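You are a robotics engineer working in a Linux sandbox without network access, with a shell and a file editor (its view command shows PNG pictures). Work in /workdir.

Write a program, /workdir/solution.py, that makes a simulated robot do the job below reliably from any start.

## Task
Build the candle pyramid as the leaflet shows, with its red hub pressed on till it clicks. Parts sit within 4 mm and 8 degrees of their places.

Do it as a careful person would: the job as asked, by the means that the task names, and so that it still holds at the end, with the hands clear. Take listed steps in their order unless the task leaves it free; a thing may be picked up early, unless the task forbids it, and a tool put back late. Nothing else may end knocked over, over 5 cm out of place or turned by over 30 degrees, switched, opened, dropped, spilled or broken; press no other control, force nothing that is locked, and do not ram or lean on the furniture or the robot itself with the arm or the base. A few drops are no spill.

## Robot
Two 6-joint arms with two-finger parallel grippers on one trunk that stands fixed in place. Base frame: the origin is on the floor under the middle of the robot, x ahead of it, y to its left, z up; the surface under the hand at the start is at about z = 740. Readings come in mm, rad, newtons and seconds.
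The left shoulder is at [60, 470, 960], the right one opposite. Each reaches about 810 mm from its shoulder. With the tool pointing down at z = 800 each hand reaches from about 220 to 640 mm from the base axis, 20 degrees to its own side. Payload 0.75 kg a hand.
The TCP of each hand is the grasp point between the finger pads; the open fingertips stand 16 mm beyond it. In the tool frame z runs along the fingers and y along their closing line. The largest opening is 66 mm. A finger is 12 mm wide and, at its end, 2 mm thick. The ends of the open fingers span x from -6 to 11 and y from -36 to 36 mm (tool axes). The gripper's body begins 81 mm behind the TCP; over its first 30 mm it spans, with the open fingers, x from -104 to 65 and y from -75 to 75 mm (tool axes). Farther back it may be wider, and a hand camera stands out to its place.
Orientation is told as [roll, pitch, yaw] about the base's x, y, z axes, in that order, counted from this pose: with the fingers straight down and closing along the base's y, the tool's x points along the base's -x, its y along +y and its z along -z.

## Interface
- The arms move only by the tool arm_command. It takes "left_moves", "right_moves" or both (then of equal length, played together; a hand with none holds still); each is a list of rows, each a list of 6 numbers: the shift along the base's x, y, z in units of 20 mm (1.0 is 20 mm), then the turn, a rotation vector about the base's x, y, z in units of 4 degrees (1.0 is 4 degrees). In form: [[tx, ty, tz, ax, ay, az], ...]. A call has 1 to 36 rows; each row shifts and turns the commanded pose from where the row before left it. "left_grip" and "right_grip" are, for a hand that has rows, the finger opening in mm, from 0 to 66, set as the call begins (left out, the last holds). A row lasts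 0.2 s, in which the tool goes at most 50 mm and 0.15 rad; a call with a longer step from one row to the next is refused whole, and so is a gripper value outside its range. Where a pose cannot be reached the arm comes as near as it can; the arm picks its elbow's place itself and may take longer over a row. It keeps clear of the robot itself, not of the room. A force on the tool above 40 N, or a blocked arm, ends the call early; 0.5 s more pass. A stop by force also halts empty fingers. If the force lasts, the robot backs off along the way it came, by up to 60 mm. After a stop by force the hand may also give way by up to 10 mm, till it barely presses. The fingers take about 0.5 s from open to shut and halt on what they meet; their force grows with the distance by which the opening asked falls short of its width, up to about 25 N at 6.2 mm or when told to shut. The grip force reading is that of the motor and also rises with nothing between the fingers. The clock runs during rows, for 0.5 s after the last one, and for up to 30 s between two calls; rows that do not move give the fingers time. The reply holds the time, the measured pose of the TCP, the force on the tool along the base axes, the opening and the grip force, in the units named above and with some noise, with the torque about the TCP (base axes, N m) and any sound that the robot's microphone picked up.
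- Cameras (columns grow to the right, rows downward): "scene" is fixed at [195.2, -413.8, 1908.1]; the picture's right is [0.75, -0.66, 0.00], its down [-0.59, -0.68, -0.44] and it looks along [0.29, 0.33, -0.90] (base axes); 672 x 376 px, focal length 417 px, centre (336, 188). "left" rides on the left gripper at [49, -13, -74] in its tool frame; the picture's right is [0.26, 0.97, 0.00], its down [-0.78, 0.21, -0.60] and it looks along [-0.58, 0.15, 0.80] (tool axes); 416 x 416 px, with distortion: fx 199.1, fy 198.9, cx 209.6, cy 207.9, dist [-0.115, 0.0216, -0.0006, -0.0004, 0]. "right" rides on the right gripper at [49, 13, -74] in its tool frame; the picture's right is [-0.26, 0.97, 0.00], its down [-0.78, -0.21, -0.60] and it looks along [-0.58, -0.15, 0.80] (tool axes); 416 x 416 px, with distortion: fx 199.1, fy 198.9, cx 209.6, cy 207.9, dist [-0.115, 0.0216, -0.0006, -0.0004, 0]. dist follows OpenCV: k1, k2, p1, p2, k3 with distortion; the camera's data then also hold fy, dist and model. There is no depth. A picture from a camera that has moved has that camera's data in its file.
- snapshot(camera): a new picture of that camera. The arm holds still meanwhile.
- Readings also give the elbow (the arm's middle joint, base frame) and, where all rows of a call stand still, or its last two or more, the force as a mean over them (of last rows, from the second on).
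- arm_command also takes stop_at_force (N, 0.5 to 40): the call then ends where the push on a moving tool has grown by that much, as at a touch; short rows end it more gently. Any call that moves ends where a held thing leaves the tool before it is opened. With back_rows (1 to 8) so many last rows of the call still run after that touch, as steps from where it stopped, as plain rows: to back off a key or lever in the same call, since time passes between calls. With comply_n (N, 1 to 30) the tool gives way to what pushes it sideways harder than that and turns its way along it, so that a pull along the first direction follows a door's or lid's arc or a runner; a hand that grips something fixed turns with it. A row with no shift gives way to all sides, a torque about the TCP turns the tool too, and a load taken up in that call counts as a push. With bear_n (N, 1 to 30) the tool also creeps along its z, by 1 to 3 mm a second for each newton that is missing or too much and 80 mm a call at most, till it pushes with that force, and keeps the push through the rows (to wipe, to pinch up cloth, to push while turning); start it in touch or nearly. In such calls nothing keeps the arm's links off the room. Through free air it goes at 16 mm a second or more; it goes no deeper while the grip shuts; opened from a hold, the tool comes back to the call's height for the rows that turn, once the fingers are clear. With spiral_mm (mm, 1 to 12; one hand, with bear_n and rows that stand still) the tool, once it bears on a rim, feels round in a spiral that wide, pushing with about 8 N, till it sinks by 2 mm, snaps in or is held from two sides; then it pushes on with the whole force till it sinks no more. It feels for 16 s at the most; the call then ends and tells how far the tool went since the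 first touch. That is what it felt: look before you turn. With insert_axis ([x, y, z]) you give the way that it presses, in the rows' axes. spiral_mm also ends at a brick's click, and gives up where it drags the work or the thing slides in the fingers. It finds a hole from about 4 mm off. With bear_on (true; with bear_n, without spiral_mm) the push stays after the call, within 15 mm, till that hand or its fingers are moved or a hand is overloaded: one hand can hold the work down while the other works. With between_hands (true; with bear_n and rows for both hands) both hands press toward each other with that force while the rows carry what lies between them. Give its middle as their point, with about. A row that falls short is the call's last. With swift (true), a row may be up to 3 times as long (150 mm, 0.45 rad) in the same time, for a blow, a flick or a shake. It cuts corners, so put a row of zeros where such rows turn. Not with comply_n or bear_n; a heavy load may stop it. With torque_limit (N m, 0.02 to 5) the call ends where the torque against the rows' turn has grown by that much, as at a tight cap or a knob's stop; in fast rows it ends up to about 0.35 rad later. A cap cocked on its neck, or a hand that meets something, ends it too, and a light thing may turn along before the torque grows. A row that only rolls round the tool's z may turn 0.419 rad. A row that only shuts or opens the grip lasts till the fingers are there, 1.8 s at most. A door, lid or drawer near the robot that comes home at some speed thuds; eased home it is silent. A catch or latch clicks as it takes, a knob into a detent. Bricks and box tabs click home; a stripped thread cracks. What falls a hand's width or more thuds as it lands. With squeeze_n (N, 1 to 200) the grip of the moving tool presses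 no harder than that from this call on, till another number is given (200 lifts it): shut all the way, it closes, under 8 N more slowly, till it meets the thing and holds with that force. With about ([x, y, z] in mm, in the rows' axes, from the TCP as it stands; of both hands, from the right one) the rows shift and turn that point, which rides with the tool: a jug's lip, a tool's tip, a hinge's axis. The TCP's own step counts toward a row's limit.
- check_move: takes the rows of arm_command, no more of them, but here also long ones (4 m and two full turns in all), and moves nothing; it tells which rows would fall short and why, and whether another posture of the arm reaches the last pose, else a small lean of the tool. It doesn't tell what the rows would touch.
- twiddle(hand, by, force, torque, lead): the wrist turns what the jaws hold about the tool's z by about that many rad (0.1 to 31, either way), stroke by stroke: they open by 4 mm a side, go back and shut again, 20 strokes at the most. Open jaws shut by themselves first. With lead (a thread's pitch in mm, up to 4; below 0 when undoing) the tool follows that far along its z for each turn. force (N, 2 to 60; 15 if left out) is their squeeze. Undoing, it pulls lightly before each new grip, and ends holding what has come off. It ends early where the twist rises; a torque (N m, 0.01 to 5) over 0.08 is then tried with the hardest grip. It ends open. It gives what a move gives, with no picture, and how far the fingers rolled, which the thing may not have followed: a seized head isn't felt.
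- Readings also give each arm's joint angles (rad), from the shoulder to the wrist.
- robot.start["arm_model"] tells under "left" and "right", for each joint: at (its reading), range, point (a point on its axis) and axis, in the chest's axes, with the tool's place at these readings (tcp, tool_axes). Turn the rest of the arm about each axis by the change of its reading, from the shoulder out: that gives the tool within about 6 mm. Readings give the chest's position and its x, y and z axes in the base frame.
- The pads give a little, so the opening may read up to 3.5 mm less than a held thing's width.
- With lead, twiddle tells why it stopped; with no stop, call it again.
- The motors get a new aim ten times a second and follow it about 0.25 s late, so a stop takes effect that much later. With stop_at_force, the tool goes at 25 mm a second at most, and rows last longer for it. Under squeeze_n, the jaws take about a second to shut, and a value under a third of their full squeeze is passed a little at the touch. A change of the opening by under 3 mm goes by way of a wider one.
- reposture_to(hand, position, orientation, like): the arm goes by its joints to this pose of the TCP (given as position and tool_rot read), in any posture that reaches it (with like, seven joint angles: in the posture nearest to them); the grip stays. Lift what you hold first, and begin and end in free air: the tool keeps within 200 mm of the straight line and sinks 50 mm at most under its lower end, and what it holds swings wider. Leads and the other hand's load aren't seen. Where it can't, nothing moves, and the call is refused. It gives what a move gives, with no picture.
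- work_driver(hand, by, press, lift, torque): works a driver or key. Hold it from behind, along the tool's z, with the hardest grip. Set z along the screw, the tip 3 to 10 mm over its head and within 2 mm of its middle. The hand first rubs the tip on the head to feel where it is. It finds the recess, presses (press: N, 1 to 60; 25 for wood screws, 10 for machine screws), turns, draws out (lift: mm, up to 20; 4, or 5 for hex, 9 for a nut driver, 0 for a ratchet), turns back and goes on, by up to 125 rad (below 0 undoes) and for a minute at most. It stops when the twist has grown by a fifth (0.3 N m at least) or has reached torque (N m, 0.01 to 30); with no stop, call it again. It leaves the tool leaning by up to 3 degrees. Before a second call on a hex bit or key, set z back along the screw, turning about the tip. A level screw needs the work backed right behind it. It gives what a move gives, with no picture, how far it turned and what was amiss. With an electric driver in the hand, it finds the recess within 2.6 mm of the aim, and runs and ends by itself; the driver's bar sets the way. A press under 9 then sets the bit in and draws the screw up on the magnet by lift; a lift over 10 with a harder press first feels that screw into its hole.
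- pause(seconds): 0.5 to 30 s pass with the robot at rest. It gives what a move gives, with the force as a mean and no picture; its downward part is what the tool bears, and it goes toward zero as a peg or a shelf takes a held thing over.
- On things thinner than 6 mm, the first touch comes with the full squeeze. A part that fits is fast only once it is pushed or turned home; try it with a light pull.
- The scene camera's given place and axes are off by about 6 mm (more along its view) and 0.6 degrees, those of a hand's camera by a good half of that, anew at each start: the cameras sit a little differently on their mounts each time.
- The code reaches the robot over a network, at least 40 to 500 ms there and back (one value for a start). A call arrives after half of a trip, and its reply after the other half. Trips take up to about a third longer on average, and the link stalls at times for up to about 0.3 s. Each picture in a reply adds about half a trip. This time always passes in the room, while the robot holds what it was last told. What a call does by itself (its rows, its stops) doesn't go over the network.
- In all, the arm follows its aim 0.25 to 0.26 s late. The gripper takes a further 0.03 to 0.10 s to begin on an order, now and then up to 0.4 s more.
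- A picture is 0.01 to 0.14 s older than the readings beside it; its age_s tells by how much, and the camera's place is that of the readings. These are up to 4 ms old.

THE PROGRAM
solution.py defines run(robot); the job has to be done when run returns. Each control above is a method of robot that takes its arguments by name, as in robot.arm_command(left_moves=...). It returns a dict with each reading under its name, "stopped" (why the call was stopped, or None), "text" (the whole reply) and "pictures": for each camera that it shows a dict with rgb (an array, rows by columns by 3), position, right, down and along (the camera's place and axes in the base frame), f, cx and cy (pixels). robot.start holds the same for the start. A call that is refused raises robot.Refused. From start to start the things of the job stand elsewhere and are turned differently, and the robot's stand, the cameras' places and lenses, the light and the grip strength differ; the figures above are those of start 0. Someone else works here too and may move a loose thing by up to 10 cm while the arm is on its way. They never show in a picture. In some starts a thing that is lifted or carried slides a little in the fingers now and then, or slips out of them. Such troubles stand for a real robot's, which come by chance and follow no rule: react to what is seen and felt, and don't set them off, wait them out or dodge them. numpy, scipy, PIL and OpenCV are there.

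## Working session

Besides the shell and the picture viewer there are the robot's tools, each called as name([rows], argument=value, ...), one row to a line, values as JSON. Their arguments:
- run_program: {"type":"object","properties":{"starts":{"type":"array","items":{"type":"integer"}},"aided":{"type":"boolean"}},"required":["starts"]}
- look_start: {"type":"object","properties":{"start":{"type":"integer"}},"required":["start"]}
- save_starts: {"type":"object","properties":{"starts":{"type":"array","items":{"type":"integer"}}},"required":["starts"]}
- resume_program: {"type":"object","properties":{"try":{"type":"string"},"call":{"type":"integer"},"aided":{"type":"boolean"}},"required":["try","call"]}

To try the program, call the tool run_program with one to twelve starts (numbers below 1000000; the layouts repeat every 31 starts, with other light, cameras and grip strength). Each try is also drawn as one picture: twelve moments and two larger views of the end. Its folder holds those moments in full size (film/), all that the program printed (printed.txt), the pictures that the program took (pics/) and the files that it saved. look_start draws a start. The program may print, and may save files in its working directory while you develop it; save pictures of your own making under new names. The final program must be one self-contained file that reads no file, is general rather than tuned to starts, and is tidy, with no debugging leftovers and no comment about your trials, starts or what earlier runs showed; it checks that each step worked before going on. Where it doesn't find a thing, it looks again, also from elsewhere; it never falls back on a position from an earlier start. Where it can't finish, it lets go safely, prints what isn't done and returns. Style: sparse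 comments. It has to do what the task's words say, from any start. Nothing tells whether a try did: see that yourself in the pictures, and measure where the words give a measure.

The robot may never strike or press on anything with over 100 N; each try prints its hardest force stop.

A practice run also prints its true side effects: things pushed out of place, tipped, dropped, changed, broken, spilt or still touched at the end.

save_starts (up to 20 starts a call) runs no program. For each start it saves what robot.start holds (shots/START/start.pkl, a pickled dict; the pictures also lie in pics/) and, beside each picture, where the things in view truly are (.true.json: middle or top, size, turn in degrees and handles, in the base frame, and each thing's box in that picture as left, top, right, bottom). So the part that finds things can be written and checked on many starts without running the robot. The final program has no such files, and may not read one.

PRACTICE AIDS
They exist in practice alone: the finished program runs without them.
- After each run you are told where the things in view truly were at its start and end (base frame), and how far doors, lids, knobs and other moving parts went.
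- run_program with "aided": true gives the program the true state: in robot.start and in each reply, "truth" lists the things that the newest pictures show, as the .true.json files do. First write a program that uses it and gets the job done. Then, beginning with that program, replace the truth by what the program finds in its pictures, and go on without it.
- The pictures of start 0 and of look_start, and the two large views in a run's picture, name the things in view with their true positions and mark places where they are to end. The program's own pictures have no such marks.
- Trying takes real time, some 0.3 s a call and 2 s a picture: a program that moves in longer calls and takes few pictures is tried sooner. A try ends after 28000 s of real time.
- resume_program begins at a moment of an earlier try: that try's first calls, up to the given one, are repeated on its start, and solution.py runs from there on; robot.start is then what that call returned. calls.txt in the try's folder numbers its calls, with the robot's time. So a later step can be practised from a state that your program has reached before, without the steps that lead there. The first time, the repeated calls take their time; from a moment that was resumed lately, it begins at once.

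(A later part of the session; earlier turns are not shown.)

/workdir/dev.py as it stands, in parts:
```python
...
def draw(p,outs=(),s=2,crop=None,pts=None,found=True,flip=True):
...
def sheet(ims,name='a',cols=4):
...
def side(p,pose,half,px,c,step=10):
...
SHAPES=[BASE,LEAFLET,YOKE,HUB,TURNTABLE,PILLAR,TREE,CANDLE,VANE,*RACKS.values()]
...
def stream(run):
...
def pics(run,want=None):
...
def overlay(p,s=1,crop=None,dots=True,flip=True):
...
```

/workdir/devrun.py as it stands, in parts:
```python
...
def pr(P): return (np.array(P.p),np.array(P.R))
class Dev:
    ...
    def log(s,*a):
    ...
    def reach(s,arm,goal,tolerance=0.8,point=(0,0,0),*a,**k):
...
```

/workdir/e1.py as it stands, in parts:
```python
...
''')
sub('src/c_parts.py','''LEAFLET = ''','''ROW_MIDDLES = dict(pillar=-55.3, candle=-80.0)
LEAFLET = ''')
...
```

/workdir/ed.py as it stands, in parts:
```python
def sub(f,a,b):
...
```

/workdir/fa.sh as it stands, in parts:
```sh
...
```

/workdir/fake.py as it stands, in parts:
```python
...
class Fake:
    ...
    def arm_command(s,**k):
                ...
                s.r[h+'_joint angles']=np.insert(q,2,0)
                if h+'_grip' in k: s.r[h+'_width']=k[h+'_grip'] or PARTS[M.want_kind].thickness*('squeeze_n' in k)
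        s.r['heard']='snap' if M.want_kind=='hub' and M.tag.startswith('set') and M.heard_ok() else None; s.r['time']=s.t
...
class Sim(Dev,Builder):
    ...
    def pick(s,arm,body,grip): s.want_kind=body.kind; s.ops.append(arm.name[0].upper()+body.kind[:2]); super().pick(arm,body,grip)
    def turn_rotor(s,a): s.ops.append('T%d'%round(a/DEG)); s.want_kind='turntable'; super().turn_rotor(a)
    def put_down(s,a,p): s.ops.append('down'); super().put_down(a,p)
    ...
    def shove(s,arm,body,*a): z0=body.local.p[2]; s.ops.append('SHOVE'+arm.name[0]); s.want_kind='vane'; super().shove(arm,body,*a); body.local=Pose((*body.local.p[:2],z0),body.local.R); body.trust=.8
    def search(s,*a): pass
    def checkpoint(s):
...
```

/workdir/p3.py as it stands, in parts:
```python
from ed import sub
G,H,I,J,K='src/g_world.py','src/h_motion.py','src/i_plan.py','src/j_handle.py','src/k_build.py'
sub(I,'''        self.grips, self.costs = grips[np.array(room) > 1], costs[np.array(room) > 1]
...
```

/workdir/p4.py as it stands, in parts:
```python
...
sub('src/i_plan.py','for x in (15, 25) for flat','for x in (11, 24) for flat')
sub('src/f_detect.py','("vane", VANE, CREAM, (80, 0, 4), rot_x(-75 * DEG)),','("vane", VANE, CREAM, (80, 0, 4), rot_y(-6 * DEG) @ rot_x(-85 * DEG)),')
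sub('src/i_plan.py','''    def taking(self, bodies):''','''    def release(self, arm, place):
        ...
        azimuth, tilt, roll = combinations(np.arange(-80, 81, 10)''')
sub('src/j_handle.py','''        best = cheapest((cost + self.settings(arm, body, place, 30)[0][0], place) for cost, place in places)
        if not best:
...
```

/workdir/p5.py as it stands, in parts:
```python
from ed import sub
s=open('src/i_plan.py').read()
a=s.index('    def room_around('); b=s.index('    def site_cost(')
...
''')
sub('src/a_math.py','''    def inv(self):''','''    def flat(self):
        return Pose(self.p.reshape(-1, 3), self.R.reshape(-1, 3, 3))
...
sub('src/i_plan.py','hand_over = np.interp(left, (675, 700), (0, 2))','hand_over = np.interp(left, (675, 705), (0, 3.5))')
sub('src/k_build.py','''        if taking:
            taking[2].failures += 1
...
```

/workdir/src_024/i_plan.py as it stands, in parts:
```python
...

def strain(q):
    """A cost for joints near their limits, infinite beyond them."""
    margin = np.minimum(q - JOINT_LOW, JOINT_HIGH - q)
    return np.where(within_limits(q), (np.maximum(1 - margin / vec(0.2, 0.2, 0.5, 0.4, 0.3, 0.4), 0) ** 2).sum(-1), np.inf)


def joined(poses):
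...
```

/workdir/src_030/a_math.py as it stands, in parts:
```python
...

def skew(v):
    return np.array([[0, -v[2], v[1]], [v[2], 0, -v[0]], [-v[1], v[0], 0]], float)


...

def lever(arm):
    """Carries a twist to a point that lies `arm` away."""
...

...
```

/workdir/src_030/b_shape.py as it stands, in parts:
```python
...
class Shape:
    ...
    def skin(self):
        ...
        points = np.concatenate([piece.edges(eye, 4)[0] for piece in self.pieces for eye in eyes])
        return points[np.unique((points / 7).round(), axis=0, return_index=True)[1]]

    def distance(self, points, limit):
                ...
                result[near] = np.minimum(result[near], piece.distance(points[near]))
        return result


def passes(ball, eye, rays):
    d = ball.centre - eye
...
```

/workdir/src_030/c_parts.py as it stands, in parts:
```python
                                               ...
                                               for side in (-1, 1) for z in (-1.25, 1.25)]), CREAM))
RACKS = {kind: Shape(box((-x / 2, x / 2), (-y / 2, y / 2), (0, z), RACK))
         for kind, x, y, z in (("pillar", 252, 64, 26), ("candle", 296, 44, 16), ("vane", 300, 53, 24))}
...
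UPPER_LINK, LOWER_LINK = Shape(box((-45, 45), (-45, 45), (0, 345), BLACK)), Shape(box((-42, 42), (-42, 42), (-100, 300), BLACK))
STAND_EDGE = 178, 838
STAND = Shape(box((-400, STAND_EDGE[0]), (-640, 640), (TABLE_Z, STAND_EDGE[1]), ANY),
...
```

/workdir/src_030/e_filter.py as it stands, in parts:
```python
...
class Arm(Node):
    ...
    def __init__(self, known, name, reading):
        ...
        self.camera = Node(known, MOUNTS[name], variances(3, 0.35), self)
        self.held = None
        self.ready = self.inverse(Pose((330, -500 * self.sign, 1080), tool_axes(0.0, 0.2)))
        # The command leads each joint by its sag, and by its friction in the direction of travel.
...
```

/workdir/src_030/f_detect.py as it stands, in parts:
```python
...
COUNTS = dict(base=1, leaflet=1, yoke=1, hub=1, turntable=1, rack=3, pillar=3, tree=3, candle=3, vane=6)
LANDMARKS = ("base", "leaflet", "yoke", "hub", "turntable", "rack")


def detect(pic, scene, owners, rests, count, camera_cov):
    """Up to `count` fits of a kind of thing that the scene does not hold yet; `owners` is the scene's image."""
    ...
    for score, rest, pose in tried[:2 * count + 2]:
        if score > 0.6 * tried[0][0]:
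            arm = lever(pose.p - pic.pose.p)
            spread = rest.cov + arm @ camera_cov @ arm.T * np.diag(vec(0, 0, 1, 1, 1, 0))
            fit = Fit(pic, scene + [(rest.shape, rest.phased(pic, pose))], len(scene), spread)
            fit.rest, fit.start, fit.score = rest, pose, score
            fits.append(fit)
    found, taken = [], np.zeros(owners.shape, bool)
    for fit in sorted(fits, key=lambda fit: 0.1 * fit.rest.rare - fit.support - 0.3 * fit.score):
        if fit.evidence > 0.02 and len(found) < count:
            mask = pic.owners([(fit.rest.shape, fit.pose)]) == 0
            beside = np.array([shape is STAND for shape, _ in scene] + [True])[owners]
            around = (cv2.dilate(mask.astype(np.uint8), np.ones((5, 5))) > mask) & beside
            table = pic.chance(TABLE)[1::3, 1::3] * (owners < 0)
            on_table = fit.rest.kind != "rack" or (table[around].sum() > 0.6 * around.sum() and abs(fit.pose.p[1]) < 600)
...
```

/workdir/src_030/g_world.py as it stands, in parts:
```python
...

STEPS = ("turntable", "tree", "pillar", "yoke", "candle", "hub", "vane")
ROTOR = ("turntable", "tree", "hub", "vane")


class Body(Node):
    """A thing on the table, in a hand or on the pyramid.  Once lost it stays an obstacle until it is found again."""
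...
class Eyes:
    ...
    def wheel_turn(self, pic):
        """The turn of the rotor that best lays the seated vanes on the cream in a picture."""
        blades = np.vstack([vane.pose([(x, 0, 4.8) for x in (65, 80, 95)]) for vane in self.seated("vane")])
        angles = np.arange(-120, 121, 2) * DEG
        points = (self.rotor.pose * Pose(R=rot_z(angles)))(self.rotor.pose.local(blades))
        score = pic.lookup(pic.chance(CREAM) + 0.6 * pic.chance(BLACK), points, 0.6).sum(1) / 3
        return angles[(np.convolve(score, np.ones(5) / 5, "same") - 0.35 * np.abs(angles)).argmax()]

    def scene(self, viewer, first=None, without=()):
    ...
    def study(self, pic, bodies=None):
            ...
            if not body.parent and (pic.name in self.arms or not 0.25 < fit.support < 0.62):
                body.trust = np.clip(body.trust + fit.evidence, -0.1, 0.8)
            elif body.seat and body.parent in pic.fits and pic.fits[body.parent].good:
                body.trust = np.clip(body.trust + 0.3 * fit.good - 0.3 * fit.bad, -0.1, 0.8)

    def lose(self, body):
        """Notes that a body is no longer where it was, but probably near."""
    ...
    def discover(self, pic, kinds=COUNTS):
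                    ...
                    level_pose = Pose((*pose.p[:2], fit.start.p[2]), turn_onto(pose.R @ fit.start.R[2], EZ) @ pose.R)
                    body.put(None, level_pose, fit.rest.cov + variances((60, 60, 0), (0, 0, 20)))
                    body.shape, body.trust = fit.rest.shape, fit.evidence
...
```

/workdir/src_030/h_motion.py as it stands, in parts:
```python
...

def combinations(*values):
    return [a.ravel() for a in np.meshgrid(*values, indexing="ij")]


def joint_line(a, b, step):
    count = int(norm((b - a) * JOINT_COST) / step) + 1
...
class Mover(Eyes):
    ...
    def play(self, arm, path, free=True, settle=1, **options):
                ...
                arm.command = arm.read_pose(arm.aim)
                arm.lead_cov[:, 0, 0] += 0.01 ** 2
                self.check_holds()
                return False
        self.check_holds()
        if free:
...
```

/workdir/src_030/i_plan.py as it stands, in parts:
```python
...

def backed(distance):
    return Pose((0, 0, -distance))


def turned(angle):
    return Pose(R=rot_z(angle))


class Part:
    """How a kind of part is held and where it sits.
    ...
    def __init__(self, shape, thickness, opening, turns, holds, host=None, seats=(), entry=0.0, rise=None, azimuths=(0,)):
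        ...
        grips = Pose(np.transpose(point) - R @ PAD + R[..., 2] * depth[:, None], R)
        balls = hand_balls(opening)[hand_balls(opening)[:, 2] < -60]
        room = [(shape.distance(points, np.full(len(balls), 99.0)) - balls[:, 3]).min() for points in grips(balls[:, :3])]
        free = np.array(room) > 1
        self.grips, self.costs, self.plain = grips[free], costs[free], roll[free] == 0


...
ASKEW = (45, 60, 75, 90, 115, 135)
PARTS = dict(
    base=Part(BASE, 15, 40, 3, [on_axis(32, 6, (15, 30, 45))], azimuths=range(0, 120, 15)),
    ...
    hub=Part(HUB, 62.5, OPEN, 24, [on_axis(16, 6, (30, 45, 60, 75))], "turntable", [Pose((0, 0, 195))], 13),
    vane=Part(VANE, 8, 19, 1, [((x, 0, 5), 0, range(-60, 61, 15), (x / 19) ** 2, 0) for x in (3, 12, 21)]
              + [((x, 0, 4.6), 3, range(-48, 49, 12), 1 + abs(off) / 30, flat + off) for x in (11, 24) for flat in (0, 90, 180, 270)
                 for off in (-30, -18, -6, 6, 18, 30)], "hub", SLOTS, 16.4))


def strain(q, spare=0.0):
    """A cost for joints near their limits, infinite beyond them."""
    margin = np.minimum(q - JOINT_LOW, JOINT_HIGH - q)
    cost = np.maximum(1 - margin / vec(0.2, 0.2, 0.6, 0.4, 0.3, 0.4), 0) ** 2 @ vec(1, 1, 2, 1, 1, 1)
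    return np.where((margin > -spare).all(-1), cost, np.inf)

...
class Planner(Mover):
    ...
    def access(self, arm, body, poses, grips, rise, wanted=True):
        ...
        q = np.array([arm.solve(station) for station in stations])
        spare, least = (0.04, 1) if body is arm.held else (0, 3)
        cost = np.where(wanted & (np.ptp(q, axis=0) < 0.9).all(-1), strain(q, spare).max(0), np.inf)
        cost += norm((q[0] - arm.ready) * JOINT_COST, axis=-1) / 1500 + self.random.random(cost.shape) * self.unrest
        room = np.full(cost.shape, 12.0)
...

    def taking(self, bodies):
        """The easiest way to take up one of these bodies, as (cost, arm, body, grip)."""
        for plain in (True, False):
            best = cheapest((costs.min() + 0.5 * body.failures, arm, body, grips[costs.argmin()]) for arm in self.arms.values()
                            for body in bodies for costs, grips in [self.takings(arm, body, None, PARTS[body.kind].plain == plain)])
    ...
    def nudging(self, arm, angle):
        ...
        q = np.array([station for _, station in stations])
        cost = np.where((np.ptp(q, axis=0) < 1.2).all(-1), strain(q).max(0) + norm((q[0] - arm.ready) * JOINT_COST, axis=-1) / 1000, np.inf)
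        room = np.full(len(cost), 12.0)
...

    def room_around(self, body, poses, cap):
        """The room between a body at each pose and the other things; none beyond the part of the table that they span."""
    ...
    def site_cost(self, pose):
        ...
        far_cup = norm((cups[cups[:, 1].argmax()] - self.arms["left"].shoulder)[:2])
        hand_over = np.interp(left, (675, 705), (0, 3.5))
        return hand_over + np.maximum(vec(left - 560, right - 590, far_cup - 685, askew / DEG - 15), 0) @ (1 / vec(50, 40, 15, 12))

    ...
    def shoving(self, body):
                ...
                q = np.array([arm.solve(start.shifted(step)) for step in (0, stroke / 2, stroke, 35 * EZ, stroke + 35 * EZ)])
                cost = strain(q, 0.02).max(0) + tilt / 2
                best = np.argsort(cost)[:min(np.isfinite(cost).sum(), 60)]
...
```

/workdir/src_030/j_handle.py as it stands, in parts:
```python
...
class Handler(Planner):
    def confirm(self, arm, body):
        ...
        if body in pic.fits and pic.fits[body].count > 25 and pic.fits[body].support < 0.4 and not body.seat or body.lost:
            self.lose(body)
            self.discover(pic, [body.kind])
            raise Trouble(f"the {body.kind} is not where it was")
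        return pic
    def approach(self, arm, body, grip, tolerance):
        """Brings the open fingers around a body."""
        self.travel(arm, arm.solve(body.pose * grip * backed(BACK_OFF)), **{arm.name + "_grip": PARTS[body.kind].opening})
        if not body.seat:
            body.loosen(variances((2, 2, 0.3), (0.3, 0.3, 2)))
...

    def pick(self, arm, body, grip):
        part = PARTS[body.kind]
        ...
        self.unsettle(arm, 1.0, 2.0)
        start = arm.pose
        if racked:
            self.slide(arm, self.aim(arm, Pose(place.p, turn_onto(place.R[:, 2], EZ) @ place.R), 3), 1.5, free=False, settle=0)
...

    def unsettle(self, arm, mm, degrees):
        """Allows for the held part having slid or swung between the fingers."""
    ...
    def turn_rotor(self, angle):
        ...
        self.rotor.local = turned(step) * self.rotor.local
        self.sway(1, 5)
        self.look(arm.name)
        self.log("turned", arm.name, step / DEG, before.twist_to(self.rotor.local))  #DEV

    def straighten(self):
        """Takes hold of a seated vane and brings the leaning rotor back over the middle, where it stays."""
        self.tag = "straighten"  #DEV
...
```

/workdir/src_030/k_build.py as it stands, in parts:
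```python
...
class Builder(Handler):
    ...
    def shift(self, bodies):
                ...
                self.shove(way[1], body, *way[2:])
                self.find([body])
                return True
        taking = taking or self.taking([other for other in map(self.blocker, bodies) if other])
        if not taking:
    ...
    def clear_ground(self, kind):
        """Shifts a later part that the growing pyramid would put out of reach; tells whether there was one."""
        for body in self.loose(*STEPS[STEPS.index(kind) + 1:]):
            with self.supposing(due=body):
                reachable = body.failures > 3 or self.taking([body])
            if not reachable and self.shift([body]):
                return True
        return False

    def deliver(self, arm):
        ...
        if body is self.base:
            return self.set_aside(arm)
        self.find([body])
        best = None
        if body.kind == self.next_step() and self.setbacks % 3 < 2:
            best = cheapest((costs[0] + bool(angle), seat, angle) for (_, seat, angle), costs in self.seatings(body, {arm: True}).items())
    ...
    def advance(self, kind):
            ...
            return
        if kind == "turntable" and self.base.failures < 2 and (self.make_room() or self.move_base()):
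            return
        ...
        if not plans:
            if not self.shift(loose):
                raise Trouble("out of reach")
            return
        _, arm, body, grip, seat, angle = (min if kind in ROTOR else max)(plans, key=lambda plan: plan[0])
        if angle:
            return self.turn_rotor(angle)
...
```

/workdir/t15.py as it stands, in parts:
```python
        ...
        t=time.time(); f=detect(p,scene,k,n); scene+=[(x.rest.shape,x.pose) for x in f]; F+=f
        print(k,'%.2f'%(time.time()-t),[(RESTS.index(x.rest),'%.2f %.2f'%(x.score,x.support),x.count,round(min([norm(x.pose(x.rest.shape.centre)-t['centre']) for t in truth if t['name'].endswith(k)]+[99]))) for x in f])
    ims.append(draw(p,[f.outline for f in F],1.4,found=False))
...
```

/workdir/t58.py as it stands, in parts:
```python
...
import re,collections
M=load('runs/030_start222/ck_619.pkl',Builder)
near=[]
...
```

View /workdir/v/a.png

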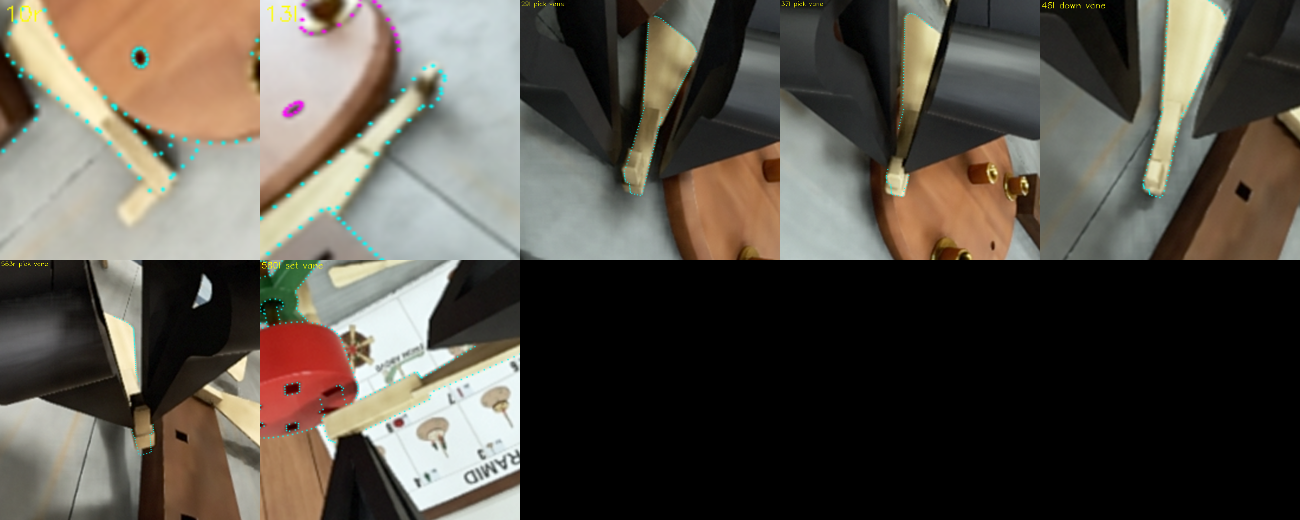

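```bash
cd /workdir; ls shots/7 shots/7/pics; python - <<'E'
from dev import *
for n in range(31):
    T={}
    for f in glob.glob(f'shots/{n}/**/*.true.json',recursive=True):
        j=json.load(open(f)); j=j.get('things',j) if isinstance(j,dict) else j
        for t in j:
            if 'vane' in t['name']: T[t['name']]=t
    W=[(np.round(x[0][:2]).astype(int).tolist()) for k,sh,x in pickle.load(open(f'shots/{n}/world.pkl','rb')) if k=='vane' and sh is not None and x[1][2,2]<.99]
    print(n,[round(t['tilt']) for t in T.values()],len(W),W if n==7 else '',end=' | ')
print([(t['name'],t['centre']) for t in T.values()][:1])
E
cat mkworld.py | cut -c1-200 | head -20; ls runs | grep -E "start(7|38|69|100|131|162|193|224)$"
```

```text
shots/7:
pics
start.pkl
world.pkl

shots/7/pics:
000_left.json
000_left.png
000_left.true.json
000_right.json
000_right.png
000_right.true.json
000_scene.json
000_scene.png
000_scene.true.json
0 [2] 3  | 1 [2] 3  | 2 [2] 3  | 3 [36] 2  | 4 [36] 5  | 5 [36] 4  | 6 [2] 2  | 7 [2] 4 [[580, 376], [328, -71], [575, -7], [298, 346]] | 8 [2] 4  | 9 [36] 4  | 10 [36] 3  | 11 [36] 3  | 12 [2] 3  | 13 [36] 1  | 14 [2] 4  | 15 [2] 2  | 16 [37] 5  | 17 [36] 6  | 18 [36] 4  | 19 [36] 1  | 20 [2] 3  | 21 [2] 3  | 22 [36] 3  | 23 [36] 5  | 24 [36] 4  | 25 [2] 1  | 26 [2] 4  | 27 [2] 2  | 28 [2] 3  | 29 [36] 4  | 30 [36] 4  | [('pyramid vane', [509.0, 141.0, 747.0])]
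from devrun import *
for run in sys.argv[1:]:
    run=os.path.basename(run.rstrip('/')); n=int(run.split('start')[1])%31
    F=glob.glob(f'runs/{run}/ck_*.pkl'); first=min([int(f.split('_')[-1][:-4]) for f in F]+[999])
    r=[e for e in stream(run) if e[0]=='pic' and e[1]<=first][-1][2]
    W=[(k,None if lost else s,x) for k,s,x,lost,par in r['bodies']]
    pickle.dump(W,open(f'/workdir/shots/{n}/world.pkl','wb'))
    if any(s is None for k,s,x in W): print(run,n,[k for k,s,x in W if s is None])
011_start7
025_start131
030_start224
```

```bash
cd /workdir; cat > t62.py <<'E'
from dev import *
import collections
odd=collections.defaultdict(set); cnt=collections.defaultdict(set)
def note(n,T,src):
    T=T.get('things',[]) if isinstance(T,dict) else T or []
    for t in T:
        if 'vane' in t['name']:
            cnt[n].add((round(t['centre'][0]/40),round(t['centre'][1]/40)))
            if not(t['tilt']<5 or 33<t['tilt']<39): odd[n].add((src,*np.round(t['centre']).astype(int).tolist(),round(t['yaw']),round(t['tilt'])))
for n in range(31):
    for f in glob.glob(f'shots/{n}/pics/*.true.json'): note(n,json.load(open(f)),'s')
for d in glob.glob('runs/02[4-9]_*')+glob.glob('runs/030_*'):
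    n=int(d.split('start')[1])
    try: f=open(d+'/log.pks','rb')
    except: continue
    for i in range(45):
        try: e=pickle.load(f)
        except Exception: break
        if e[0]!='pic': note(n%31,e[2].get('truth'),n)
print(dict(odd)); print({n:len(v) for n,v in sorted(cnt.items())})
ims=[]
for run in ('025_start131','030_start224'):
    for p in pics(run,lambda i,r:i in(0,5,7,10,13)):
        if p.name=='left' and p.i!=13: continue
        c=vec(360,-55,748); u,v=p.project(c[None])[0]
        if p.inside(np.array([u,v])): ims.append(cv2.resize(overlay(p,3,(u,v,p.f[0]*90/norm(c-p.pose.p)),dots=False),(230,230)))
sheet(ims,cols=6)
E
python t62.py
```

```text
{23: {(240, 489, 448, 759, -150, 30), (147, 489, 447, 759, -150, 30), ('s', 489, 448, 759, -150, 30)}, 27: {('s', 444, 409, 756, 140, 19), (151, 444, 409, 756, 140, 19)}}
{0: 4, 1: 4, 2: 4, 3: 4, 4: 4, 5: 6, 6: 4, 7: 5, 8: 4, 9: 4, 10: 4, 11: 4, 12: 4, 13: 6, 14: 4, 15: 4, 16: 4, 17: 4, 18: 7, 19: 4, 20: 4, 21: 4, 22: 4, 23: 4, 24: 4, 25: 4, 26: 4, 27: 4, 28: 4, 29: 4, 30: 4}
```

View /workdir/v/a.png

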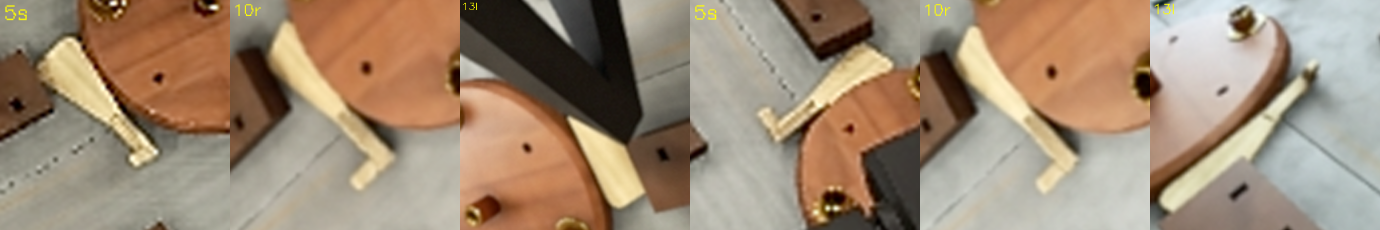

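```bash
cd /workdir; cat > t63.py <<'E'
from dev import *
RS=[r for r in RESTS if r.kind=='vane' and r.on_table]
def one(run):
    out=[]
    P=pics(run,lambda i,r:i<22 or r['tag'] in('pick vane','down vane') and r['name']!='scene')
    for p in P:
        if p.name=='scene': continue
        for i,(k,s,x,lost,par) in enumerate(p.bodies):
            if k=='vane' and s and not par and not lost and x.tilt()>15*DEG and i in p.r['fits'] and p.r['fits'][i][0]>25:
                rest=[(s2,x2) for j,(k2,s2,x2,l2,_) in enumerate(p.bodies) if s2 and not l2 and j!=i]+p.solids[-4:]
                f0=Fit(p,[(s,x)]+rest,0,variances(1.5,1.5))
                if f0.support>.9 or f0.count<25: out.append(None); continue
                F=[Fit(p,[(s,Pose((*x((80,0,4))[:2],TABLE_Z),rot_z(heading(x.R[:,0])))*r.pose)]+rest,0,variances((4,4,1.5),(2,2,4))) for r in RS]
                best=max(range(1,4),key=lambda j:F[j].support*(F[j].count>.7*f0.count))
                out.append((round(F[best].support-max(f0.support,F[0].support),2),run[-3:],p.i,best,f0.count,round(f0.support,2),round(F[0].support,2),x.p[:2].round().astype(int).tolist()))
    return out
from multiprocessing import Pool
R=sum(Pool(2).map(one,['030_start%d'%n for n in (218,221,222,224,228,229,234,236,240,243,246)]+['025_start131']),[])
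print(len(R),sum(r is not None for r in R))
for r in sorted(r for r in R if r)[::-1][:22]: print(*r)
print([r[:3] for r in R if r and r[1] in('224','131') and (abs(r[-1][0]-345)<30 and abs(r[-1][1])<80)])
E
time python t63.py | sed 's/np.float64//g'
```

```text
413 72
0.13 131 10 3 31 0.81 0.84 [326, -73]
0.1 224 556 3 126 0.86 0.85 [365, 47]
0.09 224 23 3 104 0.88 0.75 [327, -51]
0.09 131 20 3 66 0.86 0.85 [326, -56]
0.08 229 34 3 173 0.76 0.78 [374, -128]
0.08 228 886 3 186 0.72 0.72 [295, -174]
0.08 224 559 3 143 0.85 0.82 [365, 47]
0.07 228 879 3 172 0.72 0.74 [295, -174]
0.06 246 7 1 48 0.9 0.9 [617, 368]
0.06 131 7 3 48 0.9 0.9 [322, -63]
0.05 224 554 3 98 0.9 0.88 [365, 47]
0.05 224 10 3 34 0.85 0.86 [327, -68]
0.05 224 7 3 45 0.89 0.91 [325, -57]
0.03 224 729 3 143 0.77 0.76 [297, 350]
0.02 246 1025 2 194 0.9 0.44 [624, 375]
0.01 246 932 3 54 0.59 0.53 [654, 274]
0.01 229 37 3 183 0.8 0.79 [374, -127]
0.0 246 936 3 44 0.84 0.83 [654, 274]
-0.0 218 880 3 90 0.76 0.74 [406, 103]
-0.02 224 750 3 123 0.89 0.9 [245, 422]
-0.02 218 614 3 170 0.81 0.8 [366, -111]
-0.04 240 7 3 36 0.86 0.86 [546, 470]
[((0.05), '224', 7), ((0.05), '224', 10), ((-0.1), '224', 13), ((0.09), '224', 23), ((-0.09), '224', 29), ((0.05), '224', 554), ((0.1), '224', 556), ((0.08), '224', 559), ((0.06), '131', 7), ((0.13), '131', 10), ((0.09), '131', 20)]
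real	0m14.098s
user	0m23.286s
sys	0m1.099s
```

```bash
cd /workdir; cp -r src src_030b; cat > p6.py <<'E'
from ed import sub
# A skin
sub('src/b_shape.py','''        return points[np.unique((points / 7).round(), axis=0, return_index=True)[1]]''',
'''        underside = np.column_stack(combinations(*[np.arange(-88, 89, 22.0)] * 2, [0]))
        points = np.vstack([points, underside[self.distance(underside, np.ones(len(underside))) < 0.1]])
        return points[np.unique((points / 7).round(), axis=0, return_index=True)[1]]''')
sub('src/h_motion.py','''def combinations(*values):
    return [a.ravel() for a in np.meshgrid(*values, indexing="ij")]


''','')
sub('src/a_math.py','''def skew(v):''','''def combinations(*values):
    return [a.ravel() for a in np.meshgrid(*values, indexing="ij")]


def skew(v):''')
# B
sub('src/i_plan.py','''        hand_over = np.interp(left, (675, 705), (0, 3.5))
        return hand_over + np''','''        extra = np.interp(left, (675, 705), (0, 3.5)) + 20 * (pose.tilt() > 2.5 * DEG)
        return extra + np''')
sub('src/k_build.py','self.base.failures < 2 and','self.base.failures < 3 and')
# D
sub('src/c_parts.py','STAND_EDGE = 178, 838','STAND_EDGE = 183, 843')
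sub('src/e_filter.py','        self.held = None\n','        self.held, self.balked = None, []\n')
sub('src/h_motion.py','''                arm.lead_cov[:, 0, 0] += 0.01 ** 2
                self.check_holds()
''','''                arm.lead_cov[:, 0, 0] += 0.01 ** 2
                self.check_holds()
                arm.balked.append(arm.q)
''')
sub('src/i_plan.py','''        spare, least = (0.04, 1) if body is arm.held else (0, 3)
        cost = np.where(wanted & (np.ptp(q, axis=0) < 0.9).all(-1), strain(q, spare).max(0), np.inf)
''','''        least = 1 if body is arm.held else 3
        cost = np.where(wanted & (np.ptp(q, axis=0) < 0.9).all(-1), strain(q).max(0), np.inf)
        cost += sum(2 * (np.abs(q - posture).max(-1) < 0.2).any(0) for posture in arm.balked)
''')
# E
sub('src/i_plan.py','''def strain(q, spare=0.0):
    """A cost for joints near their limits, infinite beyond them."""
    margin = np.minimum(q - JOINT_LOW, JOINT_HIGH - q)
    cost = np.maximum(1 - margin / vec(0.2, 0.2, 0.6, 0.4, 0.3, 0.4), 0) ** 2 @ vec(1, 1, 2, 1, 1, 1)
    return np.where((margin > -spare).all(-1), cost, np.inf)''','''def strain(q):
    """A cost for joints near their limits, which grows steeply in the last bit before their stops."""
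    margin = np.minimum(q - JOINT_LOW, JOINT_HIGH - q)
    cost = np.maximum(1 - margin / vec(0.2, 0.2, 0.6, 0.4, 0.3, 0.4), 0) ** 2 @ vec(1, 1, 2, 1, 1, 1)
    excess = np.maximum(-margin.min(-1), 0)
    return np.where(excess < 0.036, cost + 150 * excess, np.inf)''')
sub('src/i_plan.py','strain(q, 0.02)','strain(q)')
sub('src/i_plan.py','''        balls = hand_balls(opening)[hand_balls(opening)[:, 2] < -60]
        room = [(shape.distance(points, np.full(len(balls), 99.0)) - balls[:, 3]).min() for points in grips(balls[:, :3])]
        free = np.array(room) > 1
''','''        balls = hand_balls(opening)[hand_balls(opening)[:, 2] < -60]
        free = shape.gaps(grips(balls[:, :3]), balls[:, 3]) > 1
        for back in (0, 5, 10, 20):
            free &= (roll == 0) | (fingers(opening).gaps((grips * backed(back)).inv()(shape.skin), 0) > 1)
''')
sub('src/b_shape.py','''def passes(ball''','''    def gaps(self, centres, radii):
        """For each row of balls, the least room between them and the solid."""
        distances = self.distance(centres.reshape(-1, 3), np.full(centres.size // 3, 99.0))
        return (distances.reshape(centres.shape[:-1]) - radii).min(-1)


def passes(ball''')
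sub('src/b_shape.py','''        return result


    def gaps''','''        return result

    def gaps''')
sub('src/i_plan.py','''    vane=Part(VANE, 8, 19, 1, [((x, 0, 5), 0, range(-60, 61, 15), (x / 19) ** 2, 0) for x in (3, 12, 21)]
              + [((x, 0, 4.6), 3, range(-48, 49, 12), 1 + abs(off) / 30, flat + off) for x in (11, 24) for flat in (0, 90, 180, 270)
                 for off in (-30, -18, -6, 6, 18, 30)], "hub", SLOTS, 16.4))''','''    vane=Part(VANE, 8, 19, 1, VANE_HOLDS, "hub", SLOTS, 16.4))''')
sub('src/i_plan.py','''PARTS = dict(''','''VANE_HOLDS = [
    *[((x, 0, 5), 0, range(-60, 61, 15), (x / 19) ** 2, 0) for x in (3, 12, 21)],
    *[((x, 0, 4.6), 3 - abs(tilt) / 12, [tilt], 1 + abs(off) / 20, face + off) for x in (3, 12, 18, 26)
      for tilt in range(-48, 49, 8) for face in (0, 90, 270) for off in (-30, -22, -14, -5, 5, 14, 22, 30)],
    *[((0, 0, -5), 0, range(-45, 46, 15), 1 + abs(off) / 20, 180 + off) for off in (-20, -10, 0, 10, 20)]]
TAB_WIDTH = 6.3
PARTS = dict(''')
# G
sub('src/g_world.py','''        """The turn of the rotor that best lays the seated vanes on the cream in a picture."""
        blades = np.vstack([vane.pose([(x, 0, 4.8) for x in (65, 80, 95)]) for vane in self.seated("vane")])
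        angles = np.arange(-120, 121, 2) * DEG
        points = (self.rotor.pose * Pose(R=rot_z(angles)))(self.rotor.pose.local(blades))
        score = pic.lookup(pic.chance(CREAM) + 0.6 * pic.chance(BLACK), points, 0.6).sum(1) / 3
        return angles[(np.convolve(score, np.ones(5) / 5, "same") - 0.35 * np.abs(angles)).argmax()]
''','''        """The turn of the rotor that best lays the seated vanes on the cream that nothing else explains."""
        vanes, angles = self.seated("vane"), np.arange(-120, 121, 2) * DEG
        blades = np.vstack([vane.seat([(x, 0, 4.8) for x in (50, 65, 80, 95)]) for vane in vanes])
        points = (self.hub.pose * turned(angles))(blades)
        rays = points.reshape(-1, 3) - pic.pose.p
        depth, _, material = cast(self.scene(pic.name, without=vanes), pic.pose.p, rays / norm(rays, axis=1)[:, None])
        telling = (depth > norm(rays, axis=1)) & (material != CREAM) & (material != PALE)
        score = (pic.lookup(pic.chance(CREAM) - np.float32(0.35), points) * telling.reshape(len(angles), -1)).sum(1) / 2
        return angles[(np.convolve(score, np.ones(5) / 5, "same") - 0.7 * np.abs(angles)).argmax()]
''')
sub('src/i_plan.py','''def backed(distance):
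    return Pose((0, 0, -distance))


def turned(angle):
    return Pose(R=rot_z(angle))


''','')
sub('src/a_math.py','''def lever(arm):''','''def backed(distance):
    return Pose((0, 0, -distance))


def turned(angle):
    return Pose(R=rot_z(angle))


def lever(arm):''')
sub('src/j_handle.py','''        self.sway(1, 5)
        self.look(arm.name)
        self.log("turned"''','''        self.sway(1, 5)
        if by_vane:
            top = self.hub.pose((0, 0, 40))
            self.watch(arm, top, top + 95 * level(np.arange(12) * np.pi / 6), 200)
        self.look(arm.name)
        self.log("turned"''')
# H
sub('src/g_world.py','''                body.trust = np.clip(body.trust + fit.evidence, -0.1, 0.8)
            elif body.seat and body.parent in pic.fits and pic.fits[body.parent].good:
                body.trust = np.clip(body.trust + 0.3 * fit.good - 0.3 * fit.bad, -0.1, 0.8)
''','''                body.trust = np.clip(body.trust + fit.evidence, -0.1, 0.8)
        for body in self.seated(*STEPS):
            if body in pic.fits and body.parent in pic.fits and pic.fits[body.parent].good:
                body.trust = np.clip(body.trust + 0.3 * pic.fits[body].good - 0.3 * pic.fits[body].bad, -0.1, 0.8)
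''')
E
python p6.py; cat > t64.py <<'E'
from devrun import *
t=time.time()
p=PARTS['vane']; print(len(p.costs),p.plain.sum())
for n in (218,221,222,224,228,229,236,240,243,246):
    tr={}; ev=[]
    for e in stream('030_start%d'%n):
        if e[0]!='pic': continue
        r=e[2]; F=r['fits']; hub=[i for i,b in enumerate(r['bodies']) if b[0]=='hub'][0]
        for i,b in enumerate(r['bodies']):
            if b[0]=='vane' and b[4]=='hub' and i in F and hub in F and F[hub][1]>.52:
                t0=tr.get(i,.4); tr[i]=np.clip(t0+.3*(F[i][1]>.52)-.3*(F[i][0]>25 and F[i][1]<.33),-.1,.8)
                if tr[i]<0<=t0: ev.append((e[1],i))
    print(n,ev)
M=load('runs/030_start222/ck_524.pkl',Builder)
P=pics('030_start222',lambda i,r:i in(529,531,533))
for pic in P:
    scene=[(s,x) for k,s,x,lost,par in pic.bodies if s and not lost and not(k=='vane' and norm(x.p[:2]-(410,25))<30)]+pic.solids[-4:]
    for rest in RESTS:
        if rest.kind=='vane':
            F=detect(pic,scene,pic.owners(scene),[rest],1,variances(1,.3))
            for f in F: print(pic.i,RESTS.index(rest),f.count,'%.2f %.2f'%(f.support,f.score),f.pose.p.round(),round(f.pose.tilt()/DEG),'pen %.0f'%min(s.gaps(x.local(f.pose(VANE.skin)),0) for s,x in scene))
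E
time python t64.py
```

```text
2088 45
218 []
221 []
222 []
224 [(588, 22), (725, 22)]
228 []
229 []
236 []
240 []
243 []
246 []
529 13 25 0.88 0.36 [413.  28. 755.] 39 pen -12
529 21 26 0.77 0.37 [409.  40. 753.] 140 pen -11
531 13 32 0.97 0.42 [414.  12. 755.] 37 pen -12
531 21 32 0.84 0.56 [410.  13. 753.] 146 pen -12
531 28 43 0.77 0.40 [415.  12. 763.] 145 pen -11
533 13 30 0.90 0.43 [418.  10. 755.] 37 pen -12
533 21 31 0.74 0.52 [412.   1. 753.] 150 pen -12
533 28 40 0.65 0.48 [395.   3. 773.] 149 pen -6
real	0m6.822s
user	0m6.561s
sys	0m0.232s
```

```bash
cd /workdir; cat > p7.py <<'E'
from ed import sub
sub('src/f_detect.py','''def detect(pic''','''def depth_in(scene, shape, poses):
    """How deep a shape sticks in the table or in other solids, at each of these poses."""
    points = poses(shape.skin).reshape(-1, 3)
    room = np.minimum(points[:, 2] - TABLE_Z, 0)
    for solid, pose in scene:
        if norm(pose(solid.centre) - points[0]) < solid.radius + 2 * shape.radius + 60:
            room = solid.distance(pose.local(points), room)
    return -room.reshape(-1, len(shape.skin)).min(1)


def propped(pic, scene, shape, pose):
    """The lowest pose in the same line of sight at which a part lies on other things rather than in them."""
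    lift, tilt, azimuth = combinations(np.arange(0, 37, 3.0), vec(0, 7, 14, 22) * DEG, np.arange(8) * np.pi / 4)
    centre = pose(shape.centre)
    ray = pic.pose.p - centre
    poses = Pose(centre + np.outer(lift, ray / ray[2]), rot_z(azimuth) @ rot_y(tilt) @ rot_z(-azimuth))
    poses = poses * Pose(-centre) * pose
    return poses[(lift + 15 * tilt + 5 * np.maximum(depth_in(scene, shape, poses), 1.5)).argmin()]


def detect(pic''')
sub('src/f_detect.py','''        if score > 0.6 * tried[0][0]:
            arm = lever(pose.p - pic.pose.p)
            spread = rest.cov + arm @ camera_cov @ arm.T * np.diag(vec(0, 0, 1, 1, 1, 0))
            fit = Fit(pic, scene + [(rest.shape, rest.phased(pic, pose))], len(scene), spread)
            fit.rest, fit.start, fit.score = rest, pose, score
            fits.append(fit)
    found, taken = [], np.zeros(owners.shape, bool)
    for fit in sorted(fits, key=lambda fit: 0.1 * fit.rest.rare - fit.support - 0.3 * fit.score):
''','''        if score > 0.6 * tried[0][0]:
            starts = [(pose, rest.cov, 0.1 * rest.rare)]
            if rest.kind in STEPS and rest.on_table and depth_in(scene, rest.shape, pose)[0] > 6:
                starts = [(pose, rest.cov, 0.3), (propped(pic, scene, rest.shape, pose), variances(7, 9), 0.1 * rest.rare)]
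            for start, cov, doubt in starts:
                arm = lever(start.p - pic.pose.p)
                spread = cov + arm @ camera_cov @ arm.T * np.diag(vec(0, 0, 1, 1, 1, 0))
                fit = Fit(pic, scene + [(rest.shape, rest.phased(pic, start))], len(scene), spread)
                fit.rest, fit.start, fit.cov, fit.rank = rest, start, cov, doubt - fit.support - 0.3 * score
                fits.append(fit)
    found, taken = [], np.zeros(owners.shape, bool)
    for fit in sorted(fits, key=lambda fit: fit.rank):
''')
sub('src/g_world.py','fit.rest.cov + variances((60','fit.cov + variances((60')
sub('src/g_world.py','''STEPS = ("turntable", "tree", "pillar", "yoke", "candle", "hub", "vane")
ROTOR = ("turntable", "tree", "hub", "vane")


''','')
sub('src/f_detect.py','''LANDMARKS = (''','''STEPS = ("turntable", "tree", "pillar", "yoke", "candle", "hub", "vane")
ROTOR = ("turntable", "tree", "hub", "vane")
LANDMARKS = (''')
E
python p7.py; cat > t65.py <<'E'
from devrun import *
P=pics('030_start222',lambda i,r:i in(529,531,533)); ims=[]
for pic in P:
    scene=[(s,x) for k,s,x,lost,par in pic.bodies if s and not lost and not(k=='vane' and norm(x.p[:2]-(410,25))<30)]+pic.solids[-4:]
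    t=time.time(); F=detect(pic,scene,pic.owners(scene),[r for r in RESTS if r.kind=='vane'],1,variances(1,.3))
    for f in F:
        print(pic.i,RESTS.index(f.rest),f.count,'%.2f %.2f'%(f.support,f.rank),f.start.p.round(),f.pose.p.round(),round(f.pose.tilt()/DEG),'pen %.0f'%depth_in(scene,VANE,f.pose)[0],'%.1fs'%(time.time()-t))
        u,v=pic.project(f.pose(VANE.centre)[None])[0]; ims.append(draw(pic,[f.outline],3,(u,v,45),found=False))
sheet(ims,cols=3)
E
python t65.py
```

```text
529 13 63 0.95 -1.06 [415.  18. 780.] [409.  15. 780.] 41 pen 2 0.9s
531 13 74 1.00 -1.15 [391.  13. 774.] [407.  14. 781.] 41 pen 0 0.7s
533 13 71 0.99 -1.13 [394.   2. 774.] [407.  14. 780.] 41 pen 0 0.7s
```

View /workdir/v/a.png

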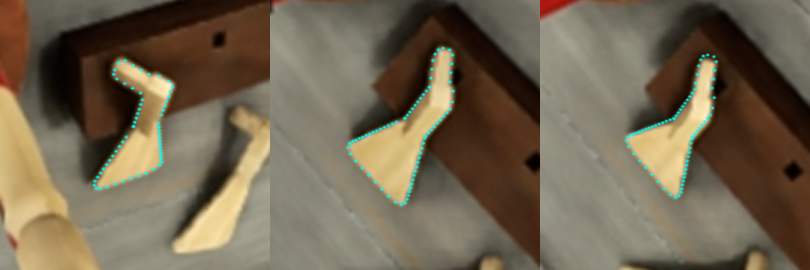

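```bash
cd /workdir; cat > p8.py <<'E'
from ed import sub
sub('src/c_parts.py','''RACKS = {''','''# A lying vane looks much the same on its other face, with its tab up.
OVERTURNED = Pose((110, 0, 4.7), rot_x(35 * DEG) @ rot_y(-4 * DEG) @ rot_x(145 * DEG)) * Pose((-110, 0, -4.7))
RACKS = {''')
sub('src/i_plan.py','''    def taking(self, bodies):
        """The easiest way to take up one of these bodies, as (cost, arm, body, grip)."""
        for plain in (True, False):
''','''    def taking(self, bodies, rolled=True):
        """The easiest way to take up one of these bodies, as (cost, arm, body, grip)."""
        for plain in (True, False)[:1 + rolled]:
''')
sub('src/i_plan.py','''    def room_around(self''','''    def handing(self, giver):
        """Where the other hand can best take over a part that is held from below, as (cost, pose, grip)."""
        body, taker, part = giver.held, self.other(giver), PARTS[giver.held.kind]
        held = body.local.inv()[None]
        facing = part.plain & (part.grips.R[..., 2] @ held.R[0, :, 2] < -0.6)
        grips = part.grips[facing]
        draws = self.random.uniform((270, -300, TABLE_Z + 100, -np.pi, 0, -np.pi), (520, 300, TABLE_Z + 350, *[np.pi] * 3), (4000, 6))
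        poses = Pose(draws[:, :3], tool_axes(*draws[:, 3:].T))
        aside = np.maximum(280 - norm((poses.p - self.base.pose.p)[:, :2], axis=1), 0) / 50 + (poses.p[:, 2] - TABLE_Z) / 300
        cost = strain(giver.solve(poses * held)) + strain(taker.solve(poses[:, None] * grips)).min(1, initial=np.inf) + aside
        best = np.argsort(cost)[:60]
        cost = self.access(giver, body, poses[best], held, 0) + self.access(taker, body, poses[best], grips, 0)
        cost += part.costs[facing] + aside[best, None] + grips.R[..., 2] @ held.R[0, :, 2] * 3
        return cheapest((cost[k, j], poses[best[k]], grips[j]) for k, j in np.ndindex(cost.shape))

    def room_around(self''')
sub('src/j_handle.py','''            self.lose(body)
            self.discover(pic, [body.kind])
            raise''','''            if body is not self.other(arm).held:
                self.lose(body)
                self.discover(pic, [body.kind])
            raise''')
sub('src/j_handle.py','''        self.travel(arm, arm.solve(body.pose * grip * backed(BACK_OFF)), **{arm.name + "_grip": PARTS[body.kind].opening})
''','''        start, opening = arm.solve(body.pose * grip * backed(BACK_OFF)), {arm.name + "_grip": PARTS[body.kind].opening}
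        if body is self.other(arm).held:
            self.follow(arm, self.route(arm, start), **opening)
        else:
            self.travel(arm, start, **opening)
''')
s=open('src/j_handle.py').read()
a=s.index('    def pick(self'); b=s.index('        start = arm.pose\n        if racked')
s=s[:a]+'''    def clasp(self, arm, body, grip):
        """Closes the fingers on a body; gives the last picture before that."""
        self.approach(arm, body, grip, 0.8)
        pic = self.confirm(arm, body)
        self.log("at grip", arm.pose.twist_to(body.pose * grip))  #DEV
        if norm(arm.pose.p - (body.pose * grip).p) > 1.3:
            self.reach(arm, body.pose * grip, 1)
        self.grip(arm, 0, squeeze_n=6)
        self.grip(arm, 0, squeeze_n=200)
        self.log("closed", arm.width, arm.pose.twist_to(body.pose * grip))  #DEV
        return pic

    def hold(self, arm, body, grip):
        """Notes that a body is in the hand, lined up by the pads."""
        local = arm.pose.inv() * body.pose
        across = np.round(grip.R[:, 1] * 0.75) if body.kind == "vane" else grip.R[:, 1]
        centred = Pose(R=turn_onto(local.R @ across, EY) @ local.R)
        contact = grip(PAD)
        body.put(arm, centred.shifted(local(contact) * (1, 0, 1) - centred(contact)), variances(0, 0))
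        body.seat, body.trust, arm.held = None, 0.8, body
        self.unsettle(arm, 1.0, 2.0)

    def pick(self, arm, body, grip):
        part = PARTS[body.kind]
        self.tag = "pick " + body.kind  #DEV
        before = self.clasp(arm, body, grip)
        place, caught = body.pose, -4.5 < arm.width - part.thickness < 6.5
        racked = body.kind in RACKS and not body.seat and place.tilt() < 8 * DEG
        either_face = body.kind == "vane" and not body.seat and not racked and abs(place.R[2, 2]) > 0.6
        overturned = either_face and (not caught or (arm.width < TAB_WIDTH) != (place.R[2, 2] < 0))
        if overturned:
            body.put(None, place * OVERTURNED, variances(3, 3))
            grip = OVERTURNED.inv() * grip
            self.log("overturned")  #DEV
        if not caught:
            self.let_go(arm, part.opening)
            if not overturned:
                self.lose(body)
            raise Trouble(f"the {body.kind} is not in the grip")
        self.hold(arm, body, grip)
        self.unsettle(arm, 3.0 * overturned, 3.0 * overturned)
'''+s[b:]
s=s.replace('''    def unsettle(self''','''    def hand_over(self, giver):
        """Lets the other hand take the held part from the opposite side."""
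        body, taker, part = giver.held, self.other(giver), PARTS[giver.held.kind]
        self.tag = "hand over"  #DEV
        best = self.handing(giver)
        if not best:
            raise Trouble("no place to change hands")
        _, pose, grip = best
        self.log("meeting", best[0], pose.p.round(), pose.tilt() / DEG, grip(PAD).round())  #DEV
        self.park(taker)
        self.travel(giver, giver.solve(pose * body.local.inv()))
        self.unsettle(giver, 1.5, 2)
        self.clasp(taker, body, grip)
        if abs(taker.width - part.thickness) > 2.5:
            self.let_go(taker, part.opening)
            raise Trouble(f"the {body.kind} is not in the grip")
        self.hold(taker, body, grip)
        giver.held = None
        self.let_go(giver, part.opening)
        self.park(giver)
        self.look(taker.name, [body])

    def unsettle(self''')
open('src/j_handle.py','w').write(s)
sub('src/k_build.py','''        """Shifts a later part that the growing pyramid would put out of reach; tells whether there was one."""
        for body in self.loose(*STEPS[STEPS.index(kind) + 1:]):
            with self.supposing(due=body):
                reachable = body.failures > 3 or self.taking([body])
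            if not reachable and self.shift([body]):
                return True
''','''        """Shifts a later part that would be hard to take beside the grown pyramid; tells whether there was one."""
        for body in self.loose(*STEPS[STEPS.index(kind) + 1:]):
            with self.supposing(due=body):
                later = self.taking([body], rolled=False)
            if later and later[0] > 5:
                now = self.taking([body], rolled=False)
                later = not now or now[0] > later[0] - 2
            if not later and body.failures < 4 and self.shift([body]):
                return True
''')
sub('src/k_build.py','''        self.find([body])
        best = None
''','''        if body.kind == "vane" and body.local.R[2, 2] > 0.55 and self.setbacks % 4 < 3:
            return self.hand_over(arm)
        self.find([body])
        best = None
''')
sub('src/k_build.py','''            if not self.shift(loose):
                raise''','''            if not self.shift(loose):
                for body in loose:
                    body.loosen(variances(5, 6))
                    self.lose(body)
                raise''')
sub('src/k_build.py','''                        self.set_aside(arm)
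                    self.park(arm)
''','''                        self.set_aside(arm)
                with contextlib.suppress(Trouble, self.robot.Refused):
                    self.park(arm)
''')
E
python p8.py; grep -n "no place" -B4 runs/030_start234/out.txt | grep -v "== check" | head -8 | cut -c1-140; grep -n "no place" -B1 runs/030_start234/out.txt | grep check | head -2
cat > t66.py <<'E'
from fake import *
M=world(7); b=min(M.loose('vane'),key=lambda b:norm(b.pose.p[:2]-(328,-71))); b.local=b.local*OVERTURNED; print(b.pose(VANE.corners)[:,2].min())
b.local=b.local.shifted(EZ*(740-b.pose(VANE.corners)[:,2].min()))
pickle.dump([(b.kind,SHAPES.index(b.shape) if b.shape else None,pr(b.pose)) for b in M.bodies],open('shots/7/world.pkl','wb'))
E
cp shots/7/world.pkl shots/7/world0.pkl; python t66.py
python - <<'E'
s=open('fake.py').read()
s=s.replace("s.r[h+'_width']=k[h+'_grip'] or PARTS[M.want_kind].thickness*('squeeze_n' in k)","s.r[h+'_width']=k[h+'_grip'] or (4.6 if M.want_kind=='vane' and M.tab else PARTS[M.want_kind].thickness)*('squeeze_n' in k)")
s=s.replace("    def turn_rotor(s,a)","    tab=False\n    def clasp(s,arm,body,grip): s.tab=grip.R[2,2]>.55; s.ops[-1]+='*'*bool(body.kind=='vane' and abs(grip.R[1,1])<.999); return super().clasp(arm,body,grip)\n    def hand_over(s,a): s.ops.append('HAND'); super().hand_over(a)\n    def turn_rotor(s,a)")
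s=s.replace("def search(s,*a): pass","def search(s,bodies,*a):\n        for b in bodies: b.trust=.8")
open('fake.py','w').write(s)
E
time ./fa.sh 7 10
```

```text
319-1277 over [ 4.4  2.8 27.9] tilt [ 0.2 -2.7] yaw 7.9 sig 0.8 Fz 2.9  L:hu21/14 R:va79/84,tu73/49,yo158/81,ba126/90,hu95/98 
320-1287 pushed OFF[ 1. -0. -2.] [ 4.7  3.  29. ] tilt [-2.3 -2.1] yaw 8.6 sig 0.9 Fz 31.3 11.3>12.1>11.8>9.7>11.0>10.5 L:va8/10,hu30/50 R:v
321-vane: the vane does not go in; trying again
323:vane: no place on the table; trying again
325:vane: no place on the table; trying again
327:vane: no place on the table; trying again
329:vane: no place on the table; trying again
331:vane: no place on the table; trying again
322-== checkpoint 1293 t=2210 cpu 333
324-== checkpoint 1298 t=2238 cpu 354
744.2812478497574
7 Rva HAND down Lva* down Rva down Rba down Rva* down Rtu Rtr Ltr T40 Ltr P Lca Rca Lca Rhu Rva Rva Lva T80 Lva Lva down T40 Lva Lva down T140 Lva b 51 p 311 t 1185 cpu 127
10 Lba down Lva* down Lva* down Lva* down Lva* down Lva* down Lva* down Rtu Ltr Ltr T-20 Ltr P Lca Rca Lca Lca Rhu Lva Lva Lva T60 Lva T60 T-40 Lva Rva* T-140 b 74 p 323 t 1237 cpu 100
real	2m9.391s
user	3m48.823s
sys	0m1.844s
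```

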